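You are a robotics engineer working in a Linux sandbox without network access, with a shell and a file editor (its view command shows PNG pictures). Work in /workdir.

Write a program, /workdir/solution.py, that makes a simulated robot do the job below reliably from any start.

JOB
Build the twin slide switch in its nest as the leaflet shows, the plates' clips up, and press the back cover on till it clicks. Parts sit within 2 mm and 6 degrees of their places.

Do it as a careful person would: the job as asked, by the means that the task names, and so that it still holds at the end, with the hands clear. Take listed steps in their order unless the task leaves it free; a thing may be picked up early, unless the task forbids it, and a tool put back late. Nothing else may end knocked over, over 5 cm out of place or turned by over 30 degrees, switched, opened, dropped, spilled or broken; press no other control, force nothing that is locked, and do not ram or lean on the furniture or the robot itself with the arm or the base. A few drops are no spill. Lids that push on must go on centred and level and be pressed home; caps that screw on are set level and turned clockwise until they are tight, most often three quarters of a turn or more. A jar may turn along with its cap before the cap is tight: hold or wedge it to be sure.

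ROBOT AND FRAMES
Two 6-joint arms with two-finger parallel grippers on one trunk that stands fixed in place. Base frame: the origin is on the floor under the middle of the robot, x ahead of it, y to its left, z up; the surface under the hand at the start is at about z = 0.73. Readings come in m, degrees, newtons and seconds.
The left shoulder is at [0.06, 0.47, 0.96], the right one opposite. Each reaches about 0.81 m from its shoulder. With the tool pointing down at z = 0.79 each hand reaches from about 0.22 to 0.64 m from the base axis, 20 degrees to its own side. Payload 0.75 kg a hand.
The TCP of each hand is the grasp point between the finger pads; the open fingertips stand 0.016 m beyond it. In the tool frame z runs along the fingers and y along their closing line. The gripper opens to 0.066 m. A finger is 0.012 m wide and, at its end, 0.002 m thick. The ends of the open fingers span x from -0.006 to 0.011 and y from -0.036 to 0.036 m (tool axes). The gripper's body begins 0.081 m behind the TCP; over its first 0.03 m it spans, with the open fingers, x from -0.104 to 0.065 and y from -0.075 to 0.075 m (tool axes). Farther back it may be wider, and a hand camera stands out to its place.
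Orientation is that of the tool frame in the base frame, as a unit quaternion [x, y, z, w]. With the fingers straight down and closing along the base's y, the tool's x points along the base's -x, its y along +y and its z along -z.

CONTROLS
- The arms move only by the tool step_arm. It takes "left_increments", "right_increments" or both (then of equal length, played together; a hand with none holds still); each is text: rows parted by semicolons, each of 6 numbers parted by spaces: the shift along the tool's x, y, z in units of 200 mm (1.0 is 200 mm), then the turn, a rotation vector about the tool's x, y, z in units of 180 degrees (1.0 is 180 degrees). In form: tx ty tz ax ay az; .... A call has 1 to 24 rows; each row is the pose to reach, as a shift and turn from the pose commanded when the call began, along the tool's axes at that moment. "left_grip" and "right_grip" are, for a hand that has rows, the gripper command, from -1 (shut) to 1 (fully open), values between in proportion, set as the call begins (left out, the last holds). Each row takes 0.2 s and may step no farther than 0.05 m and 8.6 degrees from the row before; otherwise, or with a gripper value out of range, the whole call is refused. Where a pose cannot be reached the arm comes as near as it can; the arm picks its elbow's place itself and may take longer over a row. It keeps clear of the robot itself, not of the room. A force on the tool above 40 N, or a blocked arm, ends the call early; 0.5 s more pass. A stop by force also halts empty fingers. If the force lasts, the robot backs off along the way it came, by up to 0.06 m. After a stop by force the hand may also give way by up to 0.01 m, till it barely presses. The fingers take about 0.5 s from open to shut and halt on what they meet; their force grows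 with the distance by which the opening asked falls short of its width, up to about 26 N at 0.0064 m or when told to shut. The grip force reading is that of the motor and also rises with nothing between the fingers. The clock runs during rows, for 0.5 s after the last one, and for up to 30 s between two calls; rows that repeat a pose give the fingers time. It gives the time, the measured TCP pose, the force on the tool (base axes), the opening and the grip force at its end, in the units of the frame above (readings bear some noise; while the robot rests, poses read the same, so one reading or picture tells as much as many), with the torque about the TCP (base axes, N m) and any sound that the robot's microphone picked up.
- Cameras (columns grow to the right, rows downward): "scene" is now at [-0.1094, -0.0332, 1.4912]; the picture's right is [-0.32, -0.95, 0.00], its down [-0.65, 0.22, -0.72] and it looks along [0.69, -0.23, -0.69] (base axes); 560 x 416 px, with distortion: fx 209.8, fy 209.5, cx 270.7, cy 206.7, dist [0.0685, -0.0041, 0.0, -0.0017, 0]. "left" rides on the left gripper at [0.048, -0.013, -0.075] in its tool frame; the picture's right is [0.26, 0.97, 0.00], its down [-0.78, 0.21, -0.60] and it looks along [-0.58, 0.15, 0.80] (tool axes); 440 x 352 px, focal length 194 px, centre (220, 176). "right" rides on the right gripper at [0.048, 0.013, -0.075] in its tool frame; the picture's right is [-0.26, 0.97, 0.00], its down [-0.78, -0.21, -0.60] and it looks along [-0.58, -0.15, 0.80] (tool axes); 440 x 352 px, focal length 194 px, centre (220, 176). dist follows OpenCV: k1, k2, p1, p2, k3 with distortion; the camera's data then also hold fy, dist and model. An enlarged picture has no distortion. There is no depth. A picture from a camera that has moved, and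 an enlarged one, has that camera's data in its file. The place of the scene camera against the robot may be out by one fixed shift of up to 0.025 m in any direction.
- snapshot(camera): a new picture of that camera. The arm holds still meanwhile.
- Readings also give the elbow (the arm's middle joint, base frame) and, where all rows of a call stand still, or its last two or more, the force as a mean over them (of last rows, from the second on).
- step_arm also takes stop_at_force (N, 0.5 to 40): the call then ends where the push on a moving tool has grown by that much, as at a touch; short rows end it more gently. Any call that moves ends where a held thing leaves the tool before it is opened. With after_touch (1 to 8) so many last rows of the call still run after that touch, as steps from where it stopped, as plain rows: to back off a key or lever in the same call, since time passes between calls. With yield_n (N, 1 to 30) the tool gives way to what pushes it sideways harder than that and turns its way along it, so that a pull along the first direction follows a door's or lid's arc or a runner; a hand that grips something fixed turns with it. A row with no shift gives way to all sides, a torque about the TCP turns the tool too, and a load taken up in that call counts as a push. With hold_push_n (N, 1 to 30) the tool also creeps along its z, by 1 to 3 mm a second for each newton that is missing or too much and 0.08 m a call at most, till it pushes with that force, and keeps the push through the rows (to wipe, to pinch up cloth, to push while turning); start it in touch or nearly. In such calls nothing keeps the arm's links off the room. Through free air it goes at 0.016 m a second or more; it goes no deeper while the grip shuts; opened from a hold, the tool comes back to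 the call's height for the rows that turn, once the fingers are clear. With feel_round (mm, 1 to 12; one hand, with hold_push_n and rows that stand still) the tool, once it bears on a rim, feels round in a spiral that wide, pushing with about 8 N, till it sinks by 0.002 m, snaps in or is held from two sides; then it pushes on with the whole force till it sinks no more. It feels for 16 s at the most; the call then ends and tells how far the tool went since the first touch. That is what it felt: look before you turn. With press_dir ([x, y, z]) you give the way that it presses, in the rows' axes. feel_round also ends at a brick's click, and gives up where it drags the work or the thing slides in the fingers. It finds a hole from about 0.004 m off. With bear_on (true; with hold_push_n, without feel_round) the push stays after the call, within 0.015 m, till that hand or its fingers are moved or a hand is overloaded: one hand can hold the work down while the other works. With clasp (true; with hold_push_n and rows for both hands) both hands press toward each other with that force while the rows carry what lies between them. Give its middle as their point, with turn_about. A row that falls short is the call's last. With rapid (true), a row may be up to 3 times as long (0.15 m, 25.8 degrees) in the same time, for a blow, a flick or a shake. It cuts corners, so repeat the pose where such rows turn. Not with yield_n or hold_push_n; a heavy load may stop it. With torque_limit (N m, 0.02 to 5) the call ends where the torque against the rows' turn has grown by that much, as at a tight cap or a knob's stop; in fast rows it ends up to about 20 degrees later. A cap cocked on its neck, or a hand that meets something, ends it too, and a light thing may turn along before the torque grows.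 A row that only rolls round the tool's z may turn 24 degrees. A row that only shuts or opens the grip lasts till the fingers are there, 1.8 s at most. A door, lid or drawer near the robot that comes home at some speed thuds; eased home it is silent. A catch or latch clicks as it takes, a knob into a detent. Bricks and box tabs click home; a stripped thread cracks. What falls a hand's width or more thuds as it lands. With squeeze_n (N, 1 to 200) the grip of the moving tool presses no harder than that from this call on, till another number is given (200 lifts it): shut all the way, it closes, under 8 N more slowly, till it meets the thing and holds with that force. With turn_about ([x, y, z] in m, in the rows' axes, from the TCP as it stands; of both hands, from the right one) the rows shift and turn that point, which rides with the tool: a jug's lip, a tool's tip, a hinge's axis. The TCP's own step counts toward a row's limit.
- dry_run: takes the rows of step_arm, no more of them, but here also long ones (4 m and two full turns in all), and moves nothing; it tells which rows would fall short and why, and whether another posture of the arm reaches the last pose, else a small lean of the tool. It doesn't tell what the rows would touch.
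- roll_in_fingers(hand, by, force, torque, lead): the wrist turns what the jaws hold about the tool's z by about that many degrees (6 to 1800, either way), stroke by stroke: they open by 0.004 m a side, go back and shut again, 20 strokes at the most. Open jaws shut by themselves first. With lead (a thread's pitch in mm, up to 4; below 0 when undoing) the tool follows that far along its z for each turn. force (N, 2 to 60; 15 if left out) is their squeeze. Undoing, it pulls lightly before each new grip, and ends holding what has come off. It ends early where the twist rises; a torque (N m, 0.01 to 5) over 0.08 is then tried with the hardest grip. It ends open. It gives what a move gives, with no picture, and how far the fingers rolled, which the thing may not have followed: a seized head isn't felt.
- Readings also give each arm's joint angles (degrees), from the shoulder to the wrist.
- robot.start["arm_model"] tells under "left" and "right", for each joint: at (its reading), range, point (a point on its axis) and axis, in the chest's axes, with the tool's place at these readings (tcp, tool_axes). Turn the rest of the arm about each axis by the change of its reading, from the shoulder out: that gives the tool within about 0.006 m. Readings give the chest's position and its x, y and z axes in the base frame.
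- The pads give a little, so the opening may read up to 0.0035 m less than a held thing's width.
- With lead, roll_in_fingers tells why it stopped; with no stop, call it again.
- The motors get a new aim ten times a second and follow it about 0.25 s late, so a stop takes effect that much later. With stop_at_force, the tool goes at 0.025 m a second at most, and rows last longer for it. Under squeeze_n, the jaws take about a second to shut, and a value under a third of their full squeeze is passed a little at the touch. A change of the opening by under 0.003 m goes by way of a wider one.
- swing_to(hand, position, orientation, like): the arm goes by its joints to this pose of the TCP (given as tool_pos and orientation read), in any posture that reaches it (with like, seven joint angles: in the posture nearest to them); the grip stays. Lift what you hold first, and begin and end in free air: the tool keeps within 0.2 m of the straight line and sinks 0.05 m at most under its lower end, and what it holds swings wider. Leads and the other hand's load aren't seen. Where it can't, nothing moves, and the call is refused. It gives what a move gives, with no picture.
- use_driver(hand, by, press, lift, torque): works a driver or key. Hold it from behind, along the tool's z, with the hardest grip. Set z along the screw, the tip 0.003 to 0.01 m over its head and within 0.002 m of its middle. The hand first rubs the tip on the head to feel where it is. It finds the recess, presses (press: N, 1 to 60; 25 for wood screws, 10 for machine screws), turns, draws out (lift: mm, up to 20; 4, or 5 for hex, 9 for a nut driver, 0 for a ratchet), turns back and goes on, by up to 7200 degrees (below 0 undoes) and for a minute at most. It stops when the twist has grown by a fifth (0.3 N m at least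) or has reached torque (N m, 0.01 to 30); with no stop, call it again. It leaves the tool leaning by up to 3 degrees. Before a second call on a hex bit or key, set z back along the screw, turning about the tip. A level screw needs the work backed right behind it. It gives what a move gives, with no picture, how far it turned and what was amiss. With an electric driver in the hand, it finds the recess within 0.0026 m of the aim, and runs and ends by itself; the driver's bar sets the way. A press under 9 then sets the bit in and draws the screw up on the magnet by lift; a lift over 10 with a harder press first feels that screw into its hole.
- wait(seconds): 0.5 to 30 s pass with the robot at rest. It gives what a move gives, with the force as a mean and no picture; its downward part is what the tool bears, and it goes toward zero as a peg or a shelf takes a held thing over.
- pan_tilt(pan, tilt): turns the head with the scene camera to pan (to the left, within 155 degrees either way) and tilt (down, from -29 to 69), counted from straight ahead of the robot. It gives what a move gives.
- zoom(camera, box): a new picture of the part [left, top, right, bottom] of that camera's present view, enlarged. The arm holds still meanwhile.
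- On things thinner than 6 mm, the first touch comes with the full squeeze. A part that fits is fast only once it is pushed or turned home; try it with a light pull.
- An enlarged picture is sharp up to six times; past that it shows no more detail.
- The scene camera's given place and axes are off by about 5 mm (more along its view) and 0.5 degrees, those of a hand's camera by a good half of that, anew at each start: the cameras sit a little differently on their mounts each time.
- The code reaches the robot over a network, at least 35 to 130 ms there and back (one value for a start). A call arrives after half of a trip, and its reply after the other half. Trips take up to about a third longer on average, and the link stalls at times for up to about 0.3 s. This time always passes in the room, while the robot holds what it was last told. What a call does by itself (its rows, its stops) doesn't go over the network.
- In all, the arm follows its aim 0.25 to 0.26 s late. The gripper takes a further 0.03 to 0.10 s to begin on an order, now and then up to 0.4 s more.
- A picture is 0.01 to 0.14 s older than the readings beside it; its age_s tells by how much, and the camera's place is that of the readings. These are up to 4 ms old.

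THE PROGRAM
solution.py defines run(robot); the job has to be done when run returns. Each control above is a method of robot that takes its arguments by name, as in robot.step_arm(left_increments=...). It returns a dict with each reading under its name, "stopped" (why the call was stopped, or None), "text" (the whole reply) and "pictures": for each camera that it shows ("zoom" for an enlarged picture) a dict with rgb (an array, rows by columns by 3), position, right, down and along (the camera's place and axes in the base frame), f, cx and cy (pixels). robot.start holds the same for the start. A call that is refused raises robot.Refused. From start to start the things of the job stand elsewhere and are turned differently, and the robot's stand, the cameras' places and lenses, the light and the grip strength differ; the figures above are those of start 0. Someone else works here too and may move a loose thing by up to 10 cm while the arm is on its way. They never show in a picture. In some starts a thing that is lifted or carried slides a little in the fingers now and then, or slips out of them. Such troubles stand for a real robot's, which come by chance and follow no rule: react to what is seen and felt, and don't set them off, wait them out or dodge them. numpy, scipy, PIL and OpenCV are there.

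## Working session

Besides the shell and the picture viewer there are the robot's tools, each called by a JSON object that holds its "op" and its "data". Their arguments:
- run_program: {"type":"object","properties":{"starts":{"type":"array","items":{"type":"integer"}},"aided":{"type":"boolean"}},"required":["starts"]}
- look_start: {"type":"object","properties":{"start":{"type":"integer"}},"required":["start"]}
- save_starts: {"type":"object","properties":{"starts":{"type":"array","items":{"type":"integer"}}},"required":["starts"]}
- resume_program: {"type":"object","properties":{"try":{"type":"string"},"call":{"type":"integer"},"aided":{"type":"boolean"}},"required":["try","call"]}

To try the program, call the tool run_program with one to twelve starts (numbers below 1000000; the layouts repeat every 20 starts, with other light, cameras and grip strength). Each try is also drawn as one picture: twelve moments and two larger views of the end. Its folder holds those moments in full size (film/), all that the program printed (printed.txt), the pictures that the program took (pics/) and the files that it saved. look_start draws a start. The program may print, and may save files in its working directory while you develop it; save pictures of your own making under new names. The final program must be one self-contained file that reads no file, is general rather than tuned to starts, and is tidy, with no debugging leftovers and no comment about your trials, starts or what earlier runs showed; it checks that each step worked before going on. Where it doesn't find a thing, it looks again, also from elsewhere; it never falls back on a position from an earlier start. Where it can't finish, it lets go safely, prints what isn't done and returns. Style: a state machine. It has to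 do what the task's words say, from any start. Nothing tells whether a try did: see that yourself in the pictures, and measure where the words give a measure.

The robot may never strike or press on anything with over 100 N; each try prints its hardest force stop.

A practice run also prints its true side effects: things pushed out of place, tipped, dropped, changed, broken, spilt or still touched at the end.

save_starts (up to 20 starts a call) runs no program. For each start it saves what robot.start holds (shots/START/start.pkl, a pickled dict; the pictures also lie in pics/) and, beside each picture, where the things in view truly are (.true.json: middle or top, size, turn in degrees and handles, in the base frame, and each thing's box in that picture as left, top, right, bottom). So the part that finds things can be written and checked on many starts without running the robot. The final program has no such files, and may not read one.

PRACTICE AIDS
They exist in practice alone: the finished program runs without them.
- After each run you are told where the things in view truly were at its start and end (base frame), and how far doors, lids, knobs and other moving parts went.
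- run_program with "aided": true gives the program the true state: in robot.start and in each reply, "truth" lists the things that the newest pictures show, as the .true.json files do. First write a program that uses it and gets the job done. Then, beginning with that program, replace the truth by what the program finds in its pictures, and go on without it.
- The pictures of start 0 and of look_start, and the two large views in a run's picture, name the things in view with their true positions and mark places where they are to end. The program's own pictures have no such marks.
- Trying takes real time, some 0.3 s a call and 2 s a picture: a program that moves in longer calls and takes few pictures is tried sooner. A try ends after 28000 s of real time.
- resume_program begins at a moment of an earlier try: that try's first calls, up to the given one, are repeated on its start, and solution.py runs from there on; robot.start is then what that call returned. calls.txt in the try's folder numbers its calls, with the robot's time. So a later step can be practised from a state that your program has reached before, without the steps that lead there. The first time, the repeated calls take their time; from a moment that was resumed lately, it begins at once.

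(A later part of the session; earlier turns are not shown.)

```bash
cd /workdir && cat src/p1* src/p2* src/p3*
```

```text
"""Builds the twin slide switch in its nest: frame, sliders, plates, terminal blocks, cover.

The scene camera maps the bench. The hand cameras measure every part, its place in the fingers
and its seat by fitting edge models. A state machine (class Job) picks, seats and checks the parts.
"""
from collections import namedtuple
from contextlib import suppress
from itertools import product
from operator import attrgetter

import cv2
import numpy as np
from numpy.linalg import inv as inverse
from scipy.spatial.transform import Rotation

MM = 1e-3
DEG = np.pi / 180
BENCH = 0.73
X, Y, Z = np.eye(3)
UNITS = np.repeat([MM, DEG], 3)


# ---------------------------------------------------------------- poses (4 x 4 matrices)

def shift(x, y=None, z=None):
    T = np.eye(4)
    T[:3, 3] = x if y is None else (x, y, z)
    return T


def above(pose, height):
    return shift(height * Z) @ pose


def turn(vector, about=(0, 0, 0)):
    """The rotation by a rotation vector about a point."""
    T = np.eye(4)
    T[:3, :3] = cv2.Rodrigues(np.asarray(vector, float))[0]
    T[:3, 3] = about - T[:3, :3] @ about
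    return T


def apply(T, points):
    return np.asarray(points, float) @ T[:3, :3].T + T[:3, 3]


def rotvec(T):
    return Rotation.from_matrix(T[:3, :3]).as_rotvec()


def norm(v):
    return np.linalg.norm(v, axis=-1)


def angle(A, B):
    return np.arccos(np.clip((np.sum(A[:3, :3] * B[:3, :3]) - 1) / 2, -1, 1))


def difference(A, B):
    """The shift and the rotation vector that lead from B to A."""
    return np.r_[A[:3, 3] - B[:3, 3], rotvec(A @ inverse(B))]


def blend(A, B, share):
    """The pose that lies the given share of the way from A to B."""
    T = A @ turn(share * rotvec(inverse(A) @ B))
    T[:3, 3] += share * (B[:3, 3] - A[:3, 3])
    return T


def ramp(value, middle, width):
    return np.clip((value - middle) / width + 0.5, 0, 1)


HALF_TURN = turn(np.pi * Z)


def lies_flat(pose):
    return np.abs(pose[2, :3]).max() > 0.99


def facing_away(pose):
    """Of the two poses of a symmetric thing, the one whose y points away from the robot."""
    return max((pose, pose @ HALF_TURN), key=lambda T: T[0, 1])


# ---------------------------------------------------------------- shapes of the things

class Shape:
    """A union of boxes (x0, x1, y0, y1, z0, z1, edge radius; mm) with points along its edges.
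    Its face is the part of it that shows; polished sides only mirror the mat."""

    def __init__(self, boxes, spacing=1.5, face=None):
        boxes, self.face = np.array(boxes, float) * MM, face or self
        self.low, self.high = boxes[:, 0:6:2], boxes[:, 1:6:2]
        self.centre = (self.low.min(0) + self.high.max(0)) / 2
        self.radius = norm(self.high.max(0) - self.centre)
        self.corners = np.array([list(product(*zip(a, b))) for a, b in zip(self.low, self.high)])
        rows = []
        for low, high, radius in zip(self.low, self.high, boxes[:, 6]):
            for k, i, j in product(range(3), (-1, 1), (-1, 1)):
                along, u, v = np.roll(np.eye(3), -k, 0) * [[1], [i], [j]]
                count = int((high - low)[k] / (spacing * MM))
                for t in (np.arange(count) + 0.5) / max(count, 1) if count > 1 else ():
                    point = (low + high) / 2 + (high - low) / 2 * (u + v + along * (2 * t - 1))
                    rows.append(np.r_[point, along, u, v, radius])
        rows = np.array(rows)
        point, u, v = rows[:, 0:3], rows[:, 6:9], rows[:, 9:12]
        across, beside_u, beside_v = (self.distance(point + 0.06 * MM * d) < 0 for d in (u + v, u - v, v - u))
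        convex = ~(across | beside_u | beside_v)
        keep = convex | (across.astype(int) + beside_u + beside_v == 2)
        outward = np.where((across & beside_u)[:, None], -u, u) + np.where((across & beside_v)[:, None], -v, v)
        self.point, self.along, self.u, self.v = point[keep], rows[keep, 3:6], u[keep], v[keep]
        self.outward, self.convex, self.rounding = outward[keep], convex[keep], (rows[:, 12] * convex)[keep]

    def distance(self, points):
        """How far points lie outside the shape; negative inside."""
        gap = np.maximum(self.low - points[:, None], points[:, None] - self.high)
        return (norm(np.maximum(gap, 0)) + np.minimum(gap.max(2), 0)).min(1)

    def hides(self, points, eye, grow=0.0):
        """Which of the points the shape hides from an eye."""
        ray = (eye - points + 1e-12)[:, None]
        a, b = (self.low - grow - points[:, None]) / ray, (self.high + grow - points[:, None]) / ray
        enter, leave = np.minimum(a, b).max(2), np.maximum(a, b).min(2)
        return ((leave > np.maximum(enter, 0)) & (enter < 1)).any(1)

    def edges(self, eye, every=1):
        """Points of the edges that an eye sees, their directions (the outside lies to the same hand of all)
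        and how well they tend to show."""
        k = np.arange(0, len(self.point), every)
        k = k[~self.hides(self.point[k] + 0.05 * MM * self.outward[k], eye)]
        u, v, rounding = self.u[k], self.v[k], self.rounding[k]
        a, b = (np.sum((eye - self.point[k]) * side, 1) for side in (u, v))
        outline = (a * b < 0) & self.convex[k]
        normal = np.where(outline[:, None], u * np.abs(b)[:, None] + v * np.abs(a)[:, None], u + v)
        points = self.point[k] + rounding[:, None] * (normal / norm(normal)[:, None] - u - v)
        along = self.along[k] * np.sign(np.sum(np.cross(self.along[k], eye - points) * self.outward[k], 1) + 1e-12)[:, None]
        return points, along, np.where(outline, 1.0, np.where(rounding > 0, 0.15, 0.5))


class Fingers(Shape):
    """The two wedge fingers in the tool frame, at a given opening."""
    TIP = np.array([3.1, 0, 16]) * MM
    HALF_WIDTH = 4.9 * MM

    def __init__(self, gap, length=40 * MM):
        def section(side, back):
            x0, x1 = -1.8 * MM - 0.367 * back, 8 * MM + 0.198 * back
            y0, y1 = side * (gap / 2 + 0.10 * back), side * (gap / 2 + 1.5 * MM + 0.45 * back)
            return np.array([(x, y, self.TIP[2] - back) for x, y in ((x0, y0), (x1, y0), (x1, y1), (x0, y1))])

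        self.centre, self.face, self.planes, rows = self.TIP, self, [], []
        self.corners = np.array([np.r_[section(side, 0), section(side, 70 * MM)] for side in (-1, 1)])
        for side in (-1, 1):
            tip, root = section(side, 0), section(side, length)
            normals = side * np.cross(root - tip, np.roll(tip, -1, 0) - tip)
            normals = np.r_[normals / norm(normals)[:, None], [Z]]
            self.planes.append((normals, np.sum(normals * tip[[0, 1, 2, 3, 0]], 1)))
            for k in range(4):
                for end, other, count in ((root[k], normals[k - 1], 24), (tip[(k + 1) % 4], Z, 2 if k % 2 else 8)):
                    way = end - tip[k]
                    rows += [np.r_[tip[k] + way * (n + 0.5) / count, way / norm(way), normals[k], other]
                             for n in range(count)]
        self.point, self.along, self.u, self.v = np.split(np.array(rows), 4, axis=1)
        self.outward, self.rounding = self.u + self.v, np.full(len(rows), 1e-6)
        self.convex = self.rounding > 0

    def hides(self, points, eye, grow=0.0):
        hidden = np.zeros(len(points), bool)
        for normals, offsets in self.planes:
            slope = (eye - points) @ normals.T + 1e-12
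            t = (offsets + grow - points @ normals.T) / slope
            hidden |= np.where(slope > 0, t, 1).min(1) > np.where(slope < 0, t, 0).max(1)
        return hidden


class Marked(Shape):
    """A shape on whose top some rectangles (x0, x1, half width, z; mm) show."""

    def __init__(self, boxes, rectangles):
        super().__init__(boxes, 1.0)
        rows = []
        for x0, x1, y, z in rectangles:
            corners = np.array([(x0, -y, z), (x1, -y, z), (x1, y, z), (x0, y, z)])
            for corner, side in zip(corners, np.roll(corners, -1, 0) - corners):
                rows += [np.r_[(corner + side * t / norm(side)) * MM, side / norm(side)] for t in np.arange(1, norm(side) - 0.5)]
        self.marks = np.array(rows)

    def edges(self, eye, every=1):
        points, along, weight = super().edges(eye, every)
        marks = self.marks[::every] if eye[2] > 0.3 * norm(eye) else self.marks[:0]
        return np.r_[points, marks[:, :3]], np.r_[along, marks[:, 3:]], np.r_[weight, np.full(len(marks), 0.7)]


def slab(x, y, z0, z1, radius=0.0, at=(0, 0)):
    return [(at[0] - x, at[0] + x, at[1] - y, at[1] + y, z0, z1, radius)]


def holed(x, y, z0, z1, hole_x, hole_y, hole_at):
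    """A slab with rectangular holes in a row along y."""
    limits = [-y] + [c + side * hole_y for c in hole_at for side in (-1, 1)] + [y]
    return ([(-x, -hole_x, -y, y, z0, z1, 0), (hole_x, x, -y, y, z0, z1, 0)]
            + [(-hole_x, hole_x, a, b, z0, z1, 0) for a, b in zip(limits[::2], limits[1::2])])


def frame_boxes():
    boxes = holed(29.3, 31.7, 0, 3.65, 9, 5.35, (-18.05, 18.05))
    for side in (-1, 1):
        boxes += slab(1.4, 29.3, 3.65, 20.6, 0.8, (25.6 * side, 0))
        for y in (-28.1, -7.95, 7.95, 28.1):
            boxes += slab(5.95, 1.2, 3.65, 20.6, 0.8, (18.25 * side, y))
    return boxes


NEST_TOP = Shape(holed(50.05, 42.2, 18.7, 18.8, 30.3, 32.45, (0,)), 2.0)
NEST = Shape(slab(50.05, 42.2, 0, 3.3) + holed(50.05, 42.2, 3.3, 15.8, 15.3, 26.15, (0,))
             + holed(50.05, 42.2, 15.8, 18.8, 30.3, 32.45, (0,)), 2.0, NEST_TOP)
RACK = Shape(slab(32, 54.3, 0, 6) + slab(16.9, 4.3, 6, 14, 0, (0, -24)) + slab(16.9, 4.3, 6, 14, 0, (0, 24)), 2.0)
HOLDER = Shape(holed(32.4, 55.8, 0, 16.85, 6, 6, (-24, 24)), 2.0)
FRAME = Shape(frame_boxes(), 2.0)
SLIDER = Shape(slab(4.9, 4.7, 0, 14, 0.6) + slab(21, 8.4, 14, 21.3, 0.5)
               + slab(1, 8.4, 21.3, 24.3, 0.8, (-20, 0)) + slab(1, 8.4, 21.3, 24.3, 0.8, (20, 0)))
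PLATE = Marked(slab(18.6, 8.45, 0, 4.8, 0.8), [(-1.7, 17.4, 7, 4.8), (-1.05, 13.6, 4.7, 3.8)])
TERMINAL = Shape(slab(23.4, 8.4, 0, 8.4, 0.2) + sum((slab(2.35, 0.65, 8.4, 18, 0.2, (x, 0)) for x in (-12, 0, 12)), []))
COVER = Shape(holed(29.3, 31.7, 22.5, 25, 16.6, 2.8, (-18.1, 18.1)) + holed(29.3, 31.7, 0, 22.5, 27.3, 29.6, (0,)), 2.0)


# ---------------------------------------------------------------- seeing

# A pose, how well the picture bears it out, the share of its edges in view, and the pose's covariance.
Sighting = namedtuple('Sighting', 'pose quality seen doubt', defaults=(0.0, 0.0, np.eye(6)))
QUALITY = attrgetter('quality')


class Picture:
    """An undistorted picture and the pose of its camera."""

    def __init__(self, data):
        self.rgb = np.asarray(data['rgb'])[..., :3].astype(np.float32)
        self.size = np.array(self.rgb.shape[1::-1])
        self.focal, self.middle = data['f'], np.array([data['cx'], data['cy']]) - 0.5
        self.pose = shift(data['position'])
        axes = np.array([data['right'], data['down'], data['along']]).T
        self.pose[:3, :3] = Rotation.from_matrix(axes).as_matrix()
        self.smooth = cv2.GaussianBlur(self.rgb, (0, 0), 0.8)
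        self.maps = None

    @property
    def eye(self):
        return self.pose[:3, 3]

    def pixels(self, points):
        local = apply(inverse(self.pose), points)
        return self.middle + self.focal * local[..., :2] / np.maximum(local[..., 2:], 0.005)

    def scale(self, point):
        """The size of a pixel at a point."""
        return (point - self.eye) @ self.pose[:3, 2] / self.focal

    def rays(self, pixels):
        flat = (pixels - self.middle) / self.focal
        return np.concatenate([flat, np.ones_like(flat[..., :1])], -1) @ self.pose[:3, :3].T

    def ground(self, pixels, height):
        rays = self.rays(pixels)
        return self.eye + rays * (height - self.eye[2]) / rays[..., 2:]

    def slide(self, pose, point, rise):
        """The pose, moved along the line of sight to a point till it has risen by that much."""
        return shift((self.eye - point) * rise / (self.eye - point)[2]) @ pose

    def shows(self, pixels, border=3):
        return np.all((pixels > border) & (pixels < self.size - 1 - border), -1)

    def silhouette(self, things, grow=0):
        """A mask of the (shape, pose) pairs, grown by some pixels."""
        mask = np.zeros(self.rgb.shape[:2], np.uint8)
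        for shape, pose in things:
            for corners in self.pixels(apply(pose, shape.corners)):
                hull = cv2.convexHull(np.round(corners * 8).astype(np.int32))
                cv2.fillConvexPoly(mask, hull, 1, shift=3)
        return cv2.dilate(mask, np.ones((2 * int(grow) + 1,) * 2, np.uint8)) > 0

    def colour(self, name):
        """How much each pixel has the named colour, judged against the green mat around it."""
        if self.maps is None:
            logs = np.log(self.smooth + 8)
            tone = np.dstack([logs.mean(2), logs[..., 0] - logs[..., 1], logs[..., 2] - logs[..., 1]])
            greenish = (np.abs(tone[..., 1] + tone[..., 2] + 0.34) < 0.12) & (tone[..., 1] < 0.05) & (tone[..., 2] < -0.03)
            usual = np.median(tone[greenish], 0) if greenish.mean() > 0.02 else np.array([4.8, -0.17, -0.16])
            weight = (norm((tone - usual) * [0.12, 1, 1]) < 0.08).astype(np.float32)[..., None]
            sums = cv2.resize(np.dstack([tone * weight, weight]), None, fx=1 / 8, fy=1 / 8, interpolation=cv2.INTER_AREA)
            sums = cv2.resize(cv2.GaussianBlur(sums, (0, 0), 5), tuple(self.size))
            light, a, b = np.moveaxis(tone - (sums[..., :3] + 0.02 * usual) / (sums[..., 3:] + 0.02), 2, 0)
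            strength, hue = np.hypot(a - 0.16, b - 0.14), np.arctan2(b - 0.14, a - 0.16) / DEG
            greyness = 0.78 * a + 0.62 * b
            dull = ramp(-strength, -0.22, 0.1)
            warm = ramp(strength, 0.2, 0.12) * ramp(hue, -85, 20) * ramp(-hue, -30, 20)
            maps = {'green': ramp(-greyness, 0.13, 0.1),
                    'red': warm * ramp(hue, -19, 10),
                    'brown': warm * ramp(-hue, 17, 10),
                    'dark': np.maximum(dull * ramp(greyness, 0.09, 0.08) * ramp(-light, 0, 0.4), ramp(-light, 1.1, 0.4)),
                    'pale': dull * ramp(greyness, 0.075, 0.07) * ramp(light, -0.6, 0.4),
                    'mat': ramp(-np.hypot(a, b), -0.11, 0.08) * ramp(light, -1.1, 0.3)}
            self.maps = {key: value.astype(np.float32) for key, value in maps.items()}
        return self.maps[name]


def zoom(robot, camera, pose, points):
    """An enlarged picture of the points, by a camera that has about this pose."""
    view = robot.start['pictures'][camera]
    size = np.array(np.shape(view['rgb'])[1::-1])
    local = apply(inverse(pose), np.reshape(points, (-1, 3)))
    flat = local[:, :2] / np.maximum(local[:, 2:], 0.02)
    pixels = np.clip(view['f'] * flat + (view['cx'], view['cy']), 0, size)
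    half = np.clip(np.max(np.ptp(pixels, axis=0) / size), 1 / 6, 1) * size / 2
    middle = np.clip((pixels.min(0) + pixels.max(0)) / 2, half, size - half)
    box = np.round(np.r_[middle - half, middle + half]).astype(int).tolist()
    return Picture(robot.zoom(camera=camera, box=box)['pictures']['zoom'])


def cube(centre, half):
    return centre + half * np.array(list(product((-1, 1), repeat=3)))


def sample(image, pixels):
    pixels = pixels.astype(np.float32)
    return cv2.remap(image, pixels[..., 0], pixels[..., 1], cv2.INTER_LINEAR, borderMode=cv2.BORDER_REPLICATE)


def edges_in_view(picture, shape, pose, others):
    """The shape's edge points that the picture shows, and their share of those that it could show."""
    points, along, weight = shape.face.edges(apply(inverse(pose), picture.eye))
    world = apply(pose, points)
    keep = picture.shows(picture.pixels(world))
    for other, other_pose in others:
        back = inverse(other_pose)
        grow = 0.6 * MM if isinstance(other, Fingers) else 0.3 * MM
        keep &= ~other.hides(apply(back, world), apply(back, picture.eye), grow)
    return points[keep], along[keep], weight[keep], weight[keep].sum() / max(weight.sum(), 1e-9)


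def edge_normals(picture, pose, points, along):
    pixels = picture.pixels(apply(pose, points))
    tangent = picture.pixels(apply(pose, points + 0.1 * MM * along)) - pixels
    return pixels, tangent[:, ::-1] * [-1, 1] / (norm(tangent)[:, None] + 1e-12)


def nearest_edges(picture, pixels, normals, reach, colour, outline):
    """For each pixel, the distance along its normal to a picture edge and that edge's contrast.
    The normals point outward, and on the outline an edge where the thing's colour ends is preferred."""
    steps = np.arange(-np.ceil(reach) - 1, np.ceil(reach) + 1.5, 0.5)
    lines = pixels[:, None] + normals[:, None] * steps[:, None]
    tangent = (normals[:, ::-1] * [1, -1])[:, None]
    profile = sum(sample(picture.smooth, lines + side * tangent) for side in (-2, 0, 2)) / 3
    slope = norm(profile[:, 2:] - profile[:, :-2]) / np.sqrt(profile[:, 1:-1].mean(2) / 100 + 0.1)
    peaks = (slope[:, 1:-1] >= slope[:, 2:]) & (slope[:, 1:-1] > slope[:, :-2])
    inner, outer = (sample(picture.colour(colour), lines[:, 2:-2] + side * normals[:, None]) for side in (-2, 2))
    liking = np.exp(1.5 * outline[:, None] * (inner - outer) - (steps[2:-2] / reach) ** 2)
    best = np.argmax(np.sqrt(slope[:, 1:-1]) * peaks * liking, 1)
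    row = np.arange(len(pixels))
    a, b, c = (slope[row, best + k] for k in range(3))
    return steps[best + 2] + np.clip(0.25 * (a - c) / np.minimum(a - 2 * b + c, -1e-6), -1, 1), b * peaks[row, best]


def fit(picture, shape, colour, pose, spread, others=(), reach=2.5, prior=None, axes=np.eye(3)):
    """Draws a pose onto the picture's edges within reach (mm). The spread says how far the pose
    may lie from the prior: along the axes in mm, then about them in degrees."""
    prior = pose if prior is None else prior
    stiffness = 1 / (np.array(spread) * UNITS) ** 2
    scale = picture.scale(apply(pose, shape.centre))
    wide, tight = max(reach * MM / scale, 2.5), max(0.5 * MM / scale, 1.5)
    for span in np.maximum(np.geomspace(wide, 0.7 * tight, 8), tight):
        points, along, weight, seen = edges_in_view(picture, shape, pose, others)
        if len(points) < 12:
            return Sighting(pose)
        pixels, normals = edge_normals(picture, pose, points, along)
        miss, contrast = nearest_edges(picture, pixels, normals, span, colour, weight == 1)
        centre, world = apply(pose, shape.centre), apply(pose, points)
        push = np.c_[normals * picture.focal, -np.sum(normals * (pixels - picture.middle), 1)]
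        push = push @ picture.pose[:3, :3].T / (picture.scale(world) * picture.focal)[:, None]
        rates = np.c_[push @ axes, np.cross(world - centre, push) @ axes]
        astray = np.r_[(centre - apply(prior, shape.centre)) @ axes, rotvec(pose @ inverse(prior)) @ axes]
        trust = 0.25 * weight * np.minimum(contrast / 12, 1) / (1 + (0.35 * MM / scale) ** 2)
        step = np.zeros(6)
        for width in (0.7, 0.4, 0.3):
            w = trust / (1 + ((miss - rates @ step) / (width * span)) ** 2) ** 2
            evidence = rates.T @ (rates * w[:, None])
            step = np.linalg.solve(evidence + np.diag(stiffness), rates.T @ (w * miss) - stiffness * astray)
        pose = shift(axes @ step[:3]) @ turn(axes @ step[3:], centre) @ pose
    found = ramp(contrast, 4, 4) * np.exp(-((miss - rates @ step) / (0.7 * tight)) ** 2)
    return Sighting(pose, np.sum(weight * found) / weight.sum(), seen, inverse(evidence + np.eye(6)))


def measure(picture, shape, colour, poses, spread, others, axes=np.eye(3), wide=(4, 4, 4, 10, 10, 10), least=0.65):
    """Fits a thing close to one of the poses that it should have, or within the wide spread of the
    first if that matches clearly better and moves its edges by the least distance (mm)."""
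    pose, centre = poses[0], apply(poses[0], shape.centre)
    near = max((fit(picture, shape, colour, start, spread, others, 2.0, axes=axes) for start in poses), key=QUALITY)
    starts = [near.pose, shift(wide[2] * MM * axes[:, 2]) @ pose]
    starts += [turn(side * wide[3 + k] * DEG * axes[:, k], centre) @ pose for k in (0, 1) for side in (-1.2, 1.2)]
    far = max((fit(picture, shape, colour, start, wide, others, 3.5, pose, axes) for start in starts), key=QUALITY)
    points, along, weight, _ = edges_in_view(picture, shape, near.pose, others)
    pixels, normals = edge_normals(picture, near.pose, points, along)
    apart = np.sum((picture.pixels(apply(far.pose, points)) - pixels) * normals, 1) * picture.scale(centre)
    apart = np.sqrt(np.sum(weight * apart ** 2) / max(weight.sum(), 1))
    dbg('    near %.2f far %.2f apart %.2f' % (near.quality, far.quality, apart / MM), np.r_[(apply(far.pose, shape.centre) - apply(near.pose, shape.centre)) @ axes, rotvec(far.pose @ inverse(near.pose)) @ axes] / UNITS)  #DBG
    return far if far.quality > near.quality + 0.12 and apart > least * MM else near


def colour_match(picture, shape, pose, colour, others):
    """How much more of the colour lies inside the shape's outline than just outside it, on its worst sides."""
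    centre = apply(pose, shape.centre)
    band = max(2.5 * MM / picture.scale(centre), 2)
    inside, outside = picture.silhouette([(shape.face, pose)]), ~picture.silhouette([(shape, pose)])
    depth, distance = (cv2.distanceTransform(mask.astype(np.uint8), cv2.DIST_L2, 3) for mask in (inside, outside))
    v, u = np.nonzero((depth + distance > 1) & (depth + distance <= 1 + band))
    keep = np.ones(len(u), bool)
    for other, other_pose in others if len(u) else ():
        if norm(apply(other_pose, other.centre) - centre) < 0.15:
            back = inverse(other_pose)
            near = picture.eye + picture.rays(np.c_[u, v]) * picture.scale(centre) * picture.focal
            keep &= ~other.hides(apply(back, near), apply(back, picture.eye), 0.6 * MM)
    u, v = u[keep], v[keep]
    column, row = picture.pixels(centre)
    sector = (np.arctan2(v - row, u - column) // (np.pi / 4)) % 8
    amount, within = picture.colour(colour)[v, u], inside[v, u]
    contrasts = np.sort([amount[(sector == k) & within].mean() - amount[(sector == k) & ~within].mean()
                         for k in range(8) if min(np.sum((sector == k) & within), np.sum((sector == k) & ~within)) > 5])
    return (contrasts.mean() + contrasts[:2].mean()) / 2 if len(contrasts) > 2 else 0.0


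def isolation(picture, shape, pose, others):
    """The share of bare mat and known things around the shape; it is small for a piece of something larger."""
    band = max(2 * MM / picture.scale(apply(pose, shape.centre)), 2)
    ring = picture.silhouette([(shape, pose)], 2.5 * band) & ~picture.silhouette([(shape, pose)], band)
    return np.r_[np.maximum(picture.colour('mat'), picture.silhouette(others, band))[ring], 1].mean()


def best_cover(picture, shape, colour, poses, height, others):
    """Of some poses, the one in which a mostly hidden shape best covers the pixels of its colour.
    Whatever else rises over the given height may hide it."""
    v, u = np.nonzero(picture.silhouette([(shape, pose) for pose in poses]))
    points, votes = picture.ground(np.c_[u, v], height), picture.colour(colour)[v, u] - 0.4
    for other, other_pose in others:
        back = inverse(other_pose)
        votes[other.hides(apply(back, points), apply(back, picture.eye), 0.3 * MM)] = 0
    scores = [votes @ picture.silhouette([(shape, pose)])[v, u] for pose in poses]
    dbg('    cover', np.round((np.array(scores) - max(scores))[::3] * picture.scale(poses[0][:3, 3]) ** 2 / MM ** 2))  #DBG
    return poses[np.argmax(scores)]


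def match_templates(picture, shape, colour, poses, radius, others):
    """Slides each pose across the picture by up to the radius; gives (score, pose) for its best place."""
    centre = apply(poses[0], shape.centre)
    cell = max(0.9 * MM, picture.scale(centre))
    shrink, span = picture.scale(centre) / cell, int(radius / cell) + 1
    half = span + int(1.6 * shape.radius / cell) + 12
    origin = picture.pixels(centre) * shrink - half
    grid = (np.dstack(np.mgrid[:2 * half + 1, :2 * half + 1][::-1]) + origin) / shrink
    blocked = picture.silhouette([(other, pose) for other, pose in others
                                  if isinstance(other, Fingers) or apply(pose, other.centre)[2] > centre[2] + 25 * MM], 2 / shrink)
    free = picture.shows(grid, 1) & (sample(blocked.astype(np.float32), grid) < 0.5)
    patch = sample(cv2.GaussianBlur(picture.rgb, (0, 0), 0.7 / shrink), grid)
    dx, dy = (cv2.Sobel(np.sqrt(patch + 10), cv2.CV_32F, *order) / 8 for order in ((1, 0), (0, 1)))
    size = np.sqrt(np.sum(dx * dx + dy * dy, 2)) + 1e-6
    maps = []
    for heading in np.arange(12) * np.pi / 12:
        agree = (norm(dx * np.cos(heading) + dy * np.sin(heading)) / size) ** 8 * np.minimum(size / 0.4, 1)
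        agree = cv2.dilate(np.where(free, agree, 0.3).astype(np.float32), np.ones((3, 3), np.uint8))
        maps.append(cv2.GaussianBlur(agree, (0, 0), 0.9))
    maps.append(np.where(free, sample(picture.colour(colour), grid), 0.35).astype(np.float32))
    windows = np.lib.stride_tricks.sliding_window_view(np.array(maps), (2 * span + 1,) * 2, (1, 2))
    probes = np.mgrid[-1:1:19j, -1:1:19j].reshape(2, -1).T * (shape.radius + 3 * MM) / picture.scale(centre)
    results = []
    for pose in poses:
        middle, back = apply(pose, shape.centre), inverse(pose)
        eye = apply(back, picture.eye)
        points, along, weight = shape.face.edges(eye, 1 + len(shape.face.point) // 170)
        pixels, normals = edge_normals(picture, pose, points, along)
        layer = np.round(np.arctan2(normals[:, 1], normals[:, 0]) / np.pi * 12).astype(int) % 12
        spots = picture.pixels(middle) + probes
        far = apply(back, picture.eye + 3 * picture.rays(spots))
        inside = shape.hides(far, eye)
        ring = shape.hides(far, eye, 3.5 * MM) & ~inside
        pixels = np.r_[pixels, spots[inside], spots[ring]]
        layer = np.r_[layer, np.full(inside.sum() + ring.sum(), 12)]
        weight = np.r_[weight / weight.sum(), inside[inside] * 0.6 / inside.sum(), ring[ring] * -0.6 / ring.sum()]
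        u, v = np.clip(np.round(pixels * shrink - origin).astype(int) - span, 0, 2 * (half - span)).T
        score = np.tensordot(weight.astype(np.float32), windows[layer, v, u], 1)
        best = np.array(np.unravel_index(score.argmax(), score.shape))[::-1] - span
        moved = picture.ground(picture.pixels(middle) + best / shrink, middle[2])
        results.append((score.max(), shift(moved - middle) @ pose))
    return results


def search(picture, shape, colour, poses, radius, spread, others=(), tries=5):
    """The best sighting of a shape that lies within the radius of one of the poses."""
    results = sorted(match_templates(picture, shape, colour, poses, radius, others), key=lambda r: -r[0])
    best, tried = Sighting(poses[0]), []
    for score, pose in results:
        if len(tried) == tries or score < 0.7 * results[0][0]:
            break
        if any(angle(pose, old) < 12 * DEG and norm(pose[:3, 3] - old[:3, 3]) < 5 * MM for old in tried):
            continue
        tried.append(pose)
        found = fit(picture, shape, colour, pose, spread, others, 3.5)
        quality = 0.6 * found.quality + 0.4 * colour_match(picture, shape, found.pose, colour, others)
        best = max(best, found._replace(quality=quality * min(1, 0.3 + found.seen)), key=QUALITY)
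    return best._replace(quality=best.quality * min(1, isolation(picture, shape, best.pose, others) / 0.85))
```

```bash
cd /workdir && cat src/p4* ; cat t_lip.py; cat src/devhook.py src/devjob.py
```

```text
# ---------------------------------------------------------------- the arms

class Trouble(Exception):
    """A step didn't work."""


class Arm:
    """One arm with its soft joints and its hand camera.

    The true joint angles differ from their readings, and the arm's base from its place on the map.
    A Kalman filter learns these biases from every sight of a known thing. Public poses are true poses.
    """
    LIMITS = np.array([[-168, -98, 2, -168, 15, -168], [168, 68.5, 170, 168, 120, 168]]) * DEG
    STIFFNESS = np.array([170, 170, 250, 60, 60, 30])
    MOST_LAG = np.array([0.2, 0.25, 0.5, 0.4, 0.6, 0.5]) * DEG
    REACH = 0.597
    OPEN = 66 * MM
    RUN_UP = 21 * MM

    def __init__(self, robot, side):
        self.robot, self.side = robot, side
        model = robot.start['arm_model'][side]
        shoulder, elbow, wrist = np.array(model['point'])[[1, 3, 5]]
        self.shoulder = shoulder + robot.start['chest position']
        self.upper, self.lower, self.hand = norm(np.array([elbow - shoulder, wrist - elbow, model['tcp'] - wrist]))
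        ahead = (wrist - shoulder) * [1, 1, 0]
        self.bend = np.arctan2((elbow - shoulder) @ ahead / norm(ahead), (elbow - shoulder)[2]) - model['at'][1] * DEG
        self.signs = np.array([-1, 1, 1, -1, 1, -1]) if side == 'left' else np.ones(6)
        self.bias = np.zeros(9)
        self.doubt = np.diag(np.r_[np.array([0.7, 0.6, 0.8, 2, 1.2, 2]) * DEG, np.array([15, 15, 1]) * MM] ** 2)
        self.extra_lag = np.zeros((2, 6))
        self.command = self.aim = self.travel = None
        self.heard_click = False
        self.note(robot.start)
        self.mount = inverse(self.read) @ Picture(robot.start['pictures'][side]).pose
        self.camera = self.mount

    # kinematics

    def forward(self, q):
        """The read pose of the tool at these joint angles, and its Jacobian."""
        links = (shift(self.shoulder), np.eye(4), shift(self.upper * turn(self.bend * Y)[:3, 2]),
                 shift(self.lower * Z), np.eye(4), np.eye(4))
        pose, axes, pivots = np.eye(4), [], []
        for link, axis, value in zip(links, (Z, Y, Y, Z, Y, Z), q):
            pose = pose @ link @ turn(value * axis)
            axes.append(pose[:3, :3] @ axis)
            pivots.append(pose[:3, 3])
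        pose = pose @ shift(self.hand * Z)
        return pose, np.c_[np.cross(axes, pose[:3, 3] - pivots), axes].T

    def joints(self, poses):
        """The joint angles for any number of true poses, and the wrist's distance from the shoulder."""
        axes = poses[..., :3, :3]
        wrist = poses[..., :3, 3] - self.bias[6:] - self.hand * axes[..., 2] - self.shoulder
        reach = norm(wrist)
        cosine = (np.minimum(reach, self.REACH + 5 * MM) ** 2 - self.upper ** 2 - self.lower ** 2)
        elbow = np.arccos(np.clip(cosine / (2 * self.upper * self.lower), -1, 1))
        yaw = np.arctan2(wrist[..., 1], wrist[..., 0])
        raised = np.arccos(wrist[..., 2] / reach) - np.arctan2(self.lower * np.sin(elbow),
                                                               self.upper + self.lower * np.cos(elbow))
        ahead = np.stack([np.cos(yaw), np.sin(yaw), 0 * yaw], -1)
        sin, cos = np.sin(raised + elbow)[..., None], np.cos(raised + elbow)[..., None]
        M = np.stack([ahead * cos - Z * sin, np.cross(Z, ahead), ahead * sin + Z * cos], -2) @ axes
        q = np.stack([yaw, raised - self.bend, elbow + self.bend, np.arctan2(M[..., 1, 2], M[..., 0, 2]),
                      np.arccos(np.clip(M[..., 2, 2], -1, 1)), np.arctan2(M[..., 2, 1], -M[..., 2, 0])], -1)
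        return q - self.bias[:6], reach

    def strain(self, poses):
        """How awkward poses are for this arm; infinite where it can't take them."""
        q, reach = self.joints(poses)
        within = np.all((q > self.LIMITS[0]) & (q < self.LIMITS[1]), -1) & (reach < self.REACH) & (reach > 0.27)
        eye = (poses @ self.mount[:, 3])[..., :3] - poses[..., :3, 3]
        awkward = np.stack([(reach - 0.56) / 0.03, (q[..., 1] / DEG - 62) / 6, (np.abs(q[..., 5]) / DEG - 150) / 20,
                            np.arccos(np.clip(-poses[..., 2, 2], -1, 1)) / (35 * DEG), (0.85 - eye[..., 2] / norm(eye)) / 0.3])
        return np.where(within, np.sum(np.maximum(awkward, 0) ** 2, 0), np.inf)

    def true(self, q):
        return shift(self.bias[6:]) @ self.forward(q + self.bias[:6])[0]

    @property
    def pose(self):
        return self.true(self.q)

    def sway(self, point):
        """How the biases move a point that is seen from the hand, and how they turn the view."""
        rates = self.forward(self.q + self.bias[:6])[1]
        rates[:3] += np.cross(rates[3:].T, point - self.pose[:3, 3]).T
        return np.c_[rates, np.eye(6, 3)]

    def spread(self, point):
        """How far a thing at that point may seem shifted (mm) and turned (degrees) to the hand's camera."""
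        rates = self.sway(point)
        return np.sqrt(np.diag(rates @ self.doubt @ rates.T)) / UNITS

    def learn(self, seen, known, doubt):
        """Corrects the biases by a thing that was seen in one pose and is known to have another.
        Tells whether the two agree well enough to be believed."""
        rates, miss = self.sway(seen[:3, 3]), difference(known, seen)
        weight = inverse(rates @ self.doubt @ rates.T + doubt)
        dbg('  learn', self.side, miss / UNITS, 'chi %.0f' % (miss @ weight @ miss), 'sd', np.sqrt(np.diag(doubt)) / UNITS)  #DBG
        if miss @ weight @ miss > 40:
            self.doubt *= 2
            return False
        gain = self.doubt @ rates.T @ weight
        self.bias += gain @ miss
        self.doubt += np.diag(np.r_[[0.05 * DEG] * 6, [0.2 * MM] * 3] ** 2) - gain @ rates @ self.doubt
        dbg('    bias', self.bias[:6] / DEG, self.bias[6:] / MM)  #DBG
        return True

    # readings and pictures

    def note(self, reply):
        self.heard_click |= any(sound in str(reply.get('heard')) for sound in ('snap', 'click'))
        dbg('  HEARD', reply['heard']) if reply.get('heard') else None  #DBG
        self.gap = reply[f'{self.side}_finger_gap']
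        self.read = shift(reply[f'{self.side}_tool_pos'])
        self.read[:3, :3] = Rotation.from_quat(reply[f'{self.side}_orientation']).as_matrix()
        q = np.delete(reply[f'{self.side}_joint angles'], 2) * DEG * self.signs
        pose, jacobian = self.forward(q)
        self.q = q + least_change(jacobian, difference(self.read, pose), 0.03 * MM, 0.04 * DEG, np.full(6, 0.04 * DEG))

    def look(self, points):
        self.note(self.robot.wait(seconds=0.5))
        picture = zoom(self.robot, self.side, self.pose @ self.mount, points)
        picture.pose = self.pose @ self.camera
        return picture

    def fingers(self):
        return Fingers(self.gap), self.pose

    def calibrate(self):
        """Finds out where the camera sits on its mount, from a picture of the fingers."""
        fingers = Fingers(self.gap)
        picture = self.look(apply(self.pose, fingers.point[fingers.point[:, 2] > -12 * MM] * [1.3, 1.15, 1.5]))
        starts = [self.pose @ shift(3 * MM * step) for step in np.r_[[0 * X], np.eye(3), -np.eye(3)]]
        spread = (4, 4, 4, 0.25, 0.25, 0.25)
        found = max((fit(picture, fingers, 'dark', pose, spread, reach=4, prior=self.pose) for pose in starts), key=QUALITY)
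        if found.quality > 0.4:
            self.camera = inverse(found.pose) @ picture.pose
        return found.quality > 0.4

    # moves

    def lag(self, q, way):
        """How far the command must lie beyond the joints to move them each way (-1, 1) or to hold them (0)."""
        lever = self.forward(q)[1][2]
        upper, lower = np.sin(q[1] + self.bend), np.sin(q[1] + q[2])
        sag = np.array([0, -0.68 - 1.14 * upper, 0.31 - 0.76 * lower, 1.75 * lever[3], 1.55 * lever[4], 0])
        friction = np.array([0.15, 0.75 + 0.6 * upper, 0.35, 0.15, 0.25, 0.13])
        return (sag + way * friction) * DEG + ((1 - way) * self.extra_lag[0] + (1 + way) * self.extra_lag[1]) / 2

    def swing(self, q):
        pose = self.forward(q)[0]
        reply = self.robot.swing_to(hand=self.side, position=pose[:3, 3].tolist(),
                                    orientation=Rotation.from_matrix(pose[:3, :3]).as_quat().tolist(),
                                    like=np.insert(q * self.signs / DEG, 2, 0).tolist())
        self.command = pose
        self.check(reply)

    def check(self, reply):
        self.note(reply)
        if reply['stopped']:
            dbg('  STOPPED', reply['stopped'])  #DBG
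            raise Trouble(f'the {self.side} arm was held up')

    def relax(self):
        """Commands the joints to stay where they are, so that they neither creep nor press."""
        self.swing(self.q + self.lag(self.q, 0))

    def play(self, commands, **options):
        """Sends commanded poses as rows of step_arm."""
        rows = []
        for before, after in zip([self.command] + commands, commands):
            count = 1 + int(max(norm(after[:3, 3] - before[:3, 3]) / 0.045, angle(after, before) / (8.3 * DEG)))
            rows += [blend(before, after, (k + 1) / count) for k in range(count)]
        for first in range(0, len(rows), 24):
            steps = [inverse(self.command) @ row for row in rows[first:first + 24]]
            text = '; '.join(' '.join(f'{v:.7f}' for v in np.r_[T[:3, 3] / 0.2, rotvec(T) / np.pi]) for T in steps)
            reply = self.robot.step_arm(**{f'{self.side}_increments': text}, **options)
            self.command = self.command @ steps[-1]
            self.check(reply)

    def glide(self, path, **options):
        """Follows true poses with the joints' friction taken up, and comes to rest at the last."""
        joints = self.joints(np.array(path))[0]
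        ways = np.clip(np.diff(np.r_[[self.q], joints], axis=0) / (0.03 * DEG), -1, 1)
        stops = [(self.q, ways[0]), *zip(joints, ways), *[(joints[-1], ways[-1])] * 2, (joints[-1], 0)]
        self.play([self.forward(q + self.lag(q, way))[0] for q, way in stops], **options)

    def line(self, target, step=8 * MM, **options):
        start = self.pose
        count = 1 + int(max(norm(target[:3, 3] - start[:3, 3]) / step, angle(target, start) / (4 * DEG)))
        self.glide([blend(start, target, (k + 1) / count) for k in range(count)], **options)

    def rise(self, height, **options):
        self.line(shift(height * Z) @ self.pose, **options)

    def lower_to(self, target, learn=0.0):
        """Comes straight down onto a nearby pose, as exactly as the arm can.

        A joint only keeps a steady lag behind its command while it turns, so all six are kept turning,
        the quick wrist joints as little as that allows. In free air, a share of the miss can be learnt.
        """
        self.aim = self.joints(target)[0]
        rates = self.forward(self.aim)[1]
        travels = np.array([(yaw, 0, elbow, 0, 0, 0) for yaw in (-0.4, -0.25, 0.25, 0.4) for elbow in np.arange(-4, -1.1, 0.2)]) * DEG
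        travels[:, [1, 3, 4]] = np.linalg.solve(rates[:3, [1, 3, 4]], (-self.RUN_UP * Z - travels @ rates[:3].T).T).T
        wrist = np.abs(travels[:, 3:5]) / DEG
        travel = self.travel = travels[np.argmin(norm(wrist) + 4 * np.maximum(0.7 - wrist, 0).sum(1) - 0.1 * travels[:, 2] / DEG)]
        roll = rates[5] @ travel / -rates[5, 5]
        travel[5] = np.copysign(max(abs(roll), 0.6 * DEG), roll)
        way = np.sign(travel)
        self.swing(self.aim - travel + self.lag(self.aim, -way))
        self.swing(self.aim + self.lag(self.aim, way))
        if learn:
            dbg('  swing end', difference(self.pose, target) / UNITS)  #DBG
            self.note(self.robot.wait(seconds=0.5))
            if self.pose[2, 3] < target[2, 3] + 3 * MM:
                self.extra_lag += learn * np.array([way < 0, way > 0]) * (self.aim - self.q)
                self.extra_lag = np.clip(self.extra_lag, -self.MOST_LAG, self.MOST_LAG)
        dbg('  lower_to miss', difference(self.pose, target) / UNITS, 'q', np.round(self.q / DEG), 'travel', travel / DEG)  #DBG

    def touch_down(self, depth):
        """Carries the last descent on in small steps, till the tool has sunk by that depth or is held up."""
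        floor = self.pose[2, 3] - depth
        while self.pose[2, 3] > floor:
            before = self.read[2, 3]
            self.aim = self.aim + self.travel * 3 * MM / self.RUN_UP
            self.swing(self.aim + self.lag(self.aim, np.sign(self.travel)))
            dbg('  sink miss', difference(self.read, self.forward(self.aim)[0]) / UNITS)  #DBG
            if self.read[2, 3] > max(before - 1.2 * MM, self.forward(self.aim)[0][2, 3] + 6.5 * MM):
                break

    def bearing(self, q, force):
        """The joint command with which a tool that is held up at q pushes straight down with about that force."""
        torques = self.forward(q)[1][2] * -force
        return q + self.lag(q, np.clip(2 * torques, -1, 1)) + torques / self.STIFFNESS

    def press(self, q, force):
        self.play([self.forward(self.bearing(q, force))[0]] * 3)

    def rub(self, middle, moves, force):
        """Bears down lightly while the wrist leads the tool through moves (x, y, twist) about a pose."""
        q = self.joints(middle)[0]
        turns = np.linalg.solve(self.forward(q)[1][[0, 1, 5], 3:], np.transpose(moves)).T
        self.play([self.forward(self.bearing(q, force) + np.r_[0, 0, 0, wrist])[0] for wrist in turns])
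        self.aim = self.q

    def circle(self, middle, radius):
        """Rubs once round a pose, so that a part on a rim slips in."""
        phase = np.arange(11) * np.pi / 4 + radius / MM * 4
        self.rub(middle, np.c_[radius * np.cos(phase), radius * np.sin(phase), 0.8 * DEG * np.sin(1.7 * phase)], 1.5)

    def sweep(self, middle, way, lead, width, force):
        """Rubs to and fro along a line in ever shorter strokes. In spite of friction, they end at the lead."""
        rows = np.arange(1, 23 if width < 5 * MM else 47)
        strokes = np.minimum(1.2 * (1 - rows / rows[-1]), 1) * width * np.sin(rows * np.pi / 4)
        self.rub(middle, np.outer(lead + np.r_[strokes, 0, 0], way * (1, 1, 0)), force)

    def jaws(self, gap):
        """Opens or shuts the fingers where the tool stands."""
        self.play([self.command], **self.grip(gap))

    def grip(self, gap):
        return {f'{self.side}_grip': float(np.clip(2 * gap / self.OPEN - 1, -1, 1))}


def least_change(jacobian, miss, shift_slack, turn_slack, freedom):
    """The joint change that makes up a miss of the tool, by weighted least squares."""
    rates = jacobian * freedom
    return freedom * (rates.T @ np.linalg.solve(rates @ rates.T + np.diag(np.repeat([shift_slack, turn_slack], 3) ** 2), miss))
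import d2
from thaw import *
notes=[]; d2.dbg=lambda *a: notes.append(' '.join(map(str,a)))
for run in sys.argv[1:]:
    L=pickle.load(open(f'runs/{run}/log.pkl','rb')); Zs=dict(zip([n for n,c in enumerate(L['calls']) if c[0]=='zoom'],zooms(run))); o=run[:3]+run[9:]
    for tag in [n for n,t in L['notes'] if 'SEATED switch' in t]:
        pic=load(Zs[tag]); r=[r for r in L['fits'] if r['tag']==tag and r['shape']=='PLATE'][-1]; pic.pose=r['cam']
        oth=[(Fingers(n[1]) if isinstance(n,tuple) else vars(d2)[n],T) for n,T in r['others']]
        k=min((k for k,(s,T) in enumerate(oth) if s is SLIDER),key=lambda k:norm(oth[k][1][:2,3]-r['pose'][:2,3])); S=oth.pop(k)[1]
        fr=[T for s,T in oth if s is FRAME][0]; far=apply(inverse(fr),S[:3,3])[1]>0; S=fr@shift(0,(18 if far else -18)*MM,(5.6-15.8)*MM)
        poses=[S@shift(a*MM*X) for a in np.arange(-3.6,3.7,.2)]; notes.clear()
        b=best_cover(pic,SLIDER,'red' if far else 'green',poses,S[2,3]+22*MM,oth+[(PLATE,r['pose'])])
        tr=[x for c in L['calls'][tag-3:tag+1] for x in c[2].get('truth',[]) if x['centre'][2]>.745 and abs(x['centre'][0]-(.508 if far else .472))<.004 and abs(x['centre'][1]-fr[1,3])<.03]
        s=[x['centre'][1] for x in tr if 'slider' in x['name']]; p=[x['centre'][1] for x in tr if 'plate' in x['name']]
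        d=(b[1,3]-r['pose'][1,3])/MM; t=(s[-1]-p[-1])/MM if s and p else np.nan
        o+=' | %.1f (%.0f)'%(d,t)+(notes[0][9:] if abs(d)>.9 else '')
    print(o)


# ================================================================ DEV HOOK (not in the final program)
import pickle as _pk, time as _time, traceback as _tb
np.set_printoptions(precision=2, suppress=True, linewidth=200)
_LOG = {'calls': [], 'fits': [], 'notes': []}
def dbg(*a):
    _LOG['notes'].append((len(_LOG['calls']) - 1, ' '.join(str(x) for x in a)))
class _Logged:
    def __init__(s, robot):
        s._r = robot; s.start = robot.start; s.Refused = robot.Refused
        _LOG['views'] = RESUME[2] if globals().get('RESUME') else {c: dict({k: np.array(p[k]).tolist() for k in ('f', 'cx', 'cy', 'position', 'right', 'down', 'along')}, rgb=np.shape(p['rgb'])) for c, p in robot.start['pictures'].items()}
        _LOG['calls'].append(('start', {}, {k: v for k, v in robot.start.items() if k != 'pictures'}))
    def __getattr__(s, name):
        if name.startswith('__'): raise AttributeError(name)
        def f(**kw):
            try: r = getattr(s._r, name)(**kw)
            except s.Refused as e:
                dbg('REFUSED', name, e); print('REFUSED', name, e); raise
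            _LOG['calls'].append((name, kw, {k: v for k, v in r.items() if k != 'pictures'}))
            for p in r.get('pictures', {}).values(): p['tag'] = len(_LOG['calls']) - 1
            return r
        return f
_pinit = Picture.__init__
def _pi(self, data):
    _pinit(self, data); self.tag = data.get('tag', 0)
Picture.__init__ = _pi
def _sname(sh):
    if isinstance(sh, Fingers): return ('Fingers', 2 * abs(sh.corners[0][0][1]))
    return next((k for k, v in globals().items() if v is sh and k.isupper()), '?')
_fit, _search, _depth = fit, search, [0]
def _rec(kind, picture, shape, pose, r, others):
    _LOG['fits'].append(dict(kind=kind, tag=picture.tag, cam=picture.pose.copy(), shape=_sname(shape), start=pose, pose=r.pose, q=r.quality, seen=r.seen,
                             others=[(_sname(s), T) for s, T in others]))
def fit(picture, shape, colour, pose, spread, others=(), *a, **k):
    r = _fit(picture, shape, colour, pose, spread, others, *a, **k)
    if not _depth[0]: _rec('fit', picture, shape, pose, r, others)
    return r
def search(picture, shape, colour, poses, radius, spread, others=(), *a, **k):
    _depth[0] += 1
    try: r = _search(picture, shape, colour, poses, radius, spread, others, *a, **k)
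    finally: _depth[0] -= 1
    _rec('search', picture, shape, poses[0], r, others)
    return r
_measure = measure
def measure(picture, shape, colour, pose, spread, others=(), *a, **k):
    _depth[0] += 1
    try: r = _measure(picture, shape, colour, pose, spread, others, *a, **k)
    finally: _depth[0] -= 1
    _rec('measure', picture, shape, pose, r, others)
    return r
_run = run
def run(robot):
    try: _run(_Logged(robot))
    except Exception: print(_tb.format_exc()[-900:])
    finally:
        if not globals().get('REPLAY'): _pk.dump(_LOG, open('log.pkl', 'wb'))

import io as _io, zlib as _zl, base64 as _b64
_LOG['states'] = []
class _P(_pk.Pickler):
    def persistent_id(s, o):
        if isinstance(o, _Logged): return 'robot'
        if isinstance(o, Picture): return 'None'
        if isinstance(o, (Kind, Shape, Step)): 
            if isinstance(o, Step): return 'STEPS[%d]' % STEPS.index(o)
            return next(k for k, v in globals().items() if v is o and k.isupper())
        if type(o).__module__ == __name__ and not isinstance(o, type):
            return None
        if isinstance(o, type) and o.__name__ in globals() and globals()[o.__name__] is o: return o.__name__
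def _freeze(job):
    f = _io.BytesIO(); _P(f).dump(job); return _zl.compress(f.getvalue(), 4)
def _thaw(blob, robot):
    u = _pk.Unpickler(_io.BytesIO(_zl.decompress(blob))); u.persistent_load = lambda k: eval(k, globals(), {'robot': robot}); return u.load()
def enter(job, state):
    t = [c[2]['time_s'] for c in _LOG['calls'] if 'time_s' in c[2]][-1]
    dbg(state.__name__.upper(), 't=%.0f' % t)
    if not globals().get('REPLAY'):
        _LOG['states'].append((len(_LOG['calls']) - 1, state.__name__, _freeze(job)))
    stop = globals().get('STOP')
    if stop and stop(job, state): raise SystemError('STOP')
def show_pose(T, kind):
    return '%s yaw %.0f tilt %.0f' % (np.round(apply(T, kind.shape.centre) / MM, 1), np.arctan2(T[1, 0], T[0, 0]) / DEG, np.arccos(min(1, T[2, 2])) / DEG)
def show_pick(p):
    return ('TWIST%d ' % p.twist if p.twist else '') + 'cost %.1f %s lean %.0f (on part %.0f) width %.0f open %.0f q %s' % (p.cost, p.arm.side, np.arccos(min(1, -p.pose[2, 2])) / DEG, np.arccos(min(1, -p.grasp[2, 2])) / DEG, p.width / MM, p.opening / MM, np.round(p.arm.joints(p.pose)[0] / DEG))
if globals().get('RESUME'):
    def _run(robot):
        robot.start = dict(robot.start, pictures={c: dict(v, rgb=np.zeros(v['rgb'])) for c, v in RESUME[2].items()})
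        job = _thaw(_b64.b64decode(RESUME[1]), robot)
        job.run(getattr(job, RESUME[0]))
```

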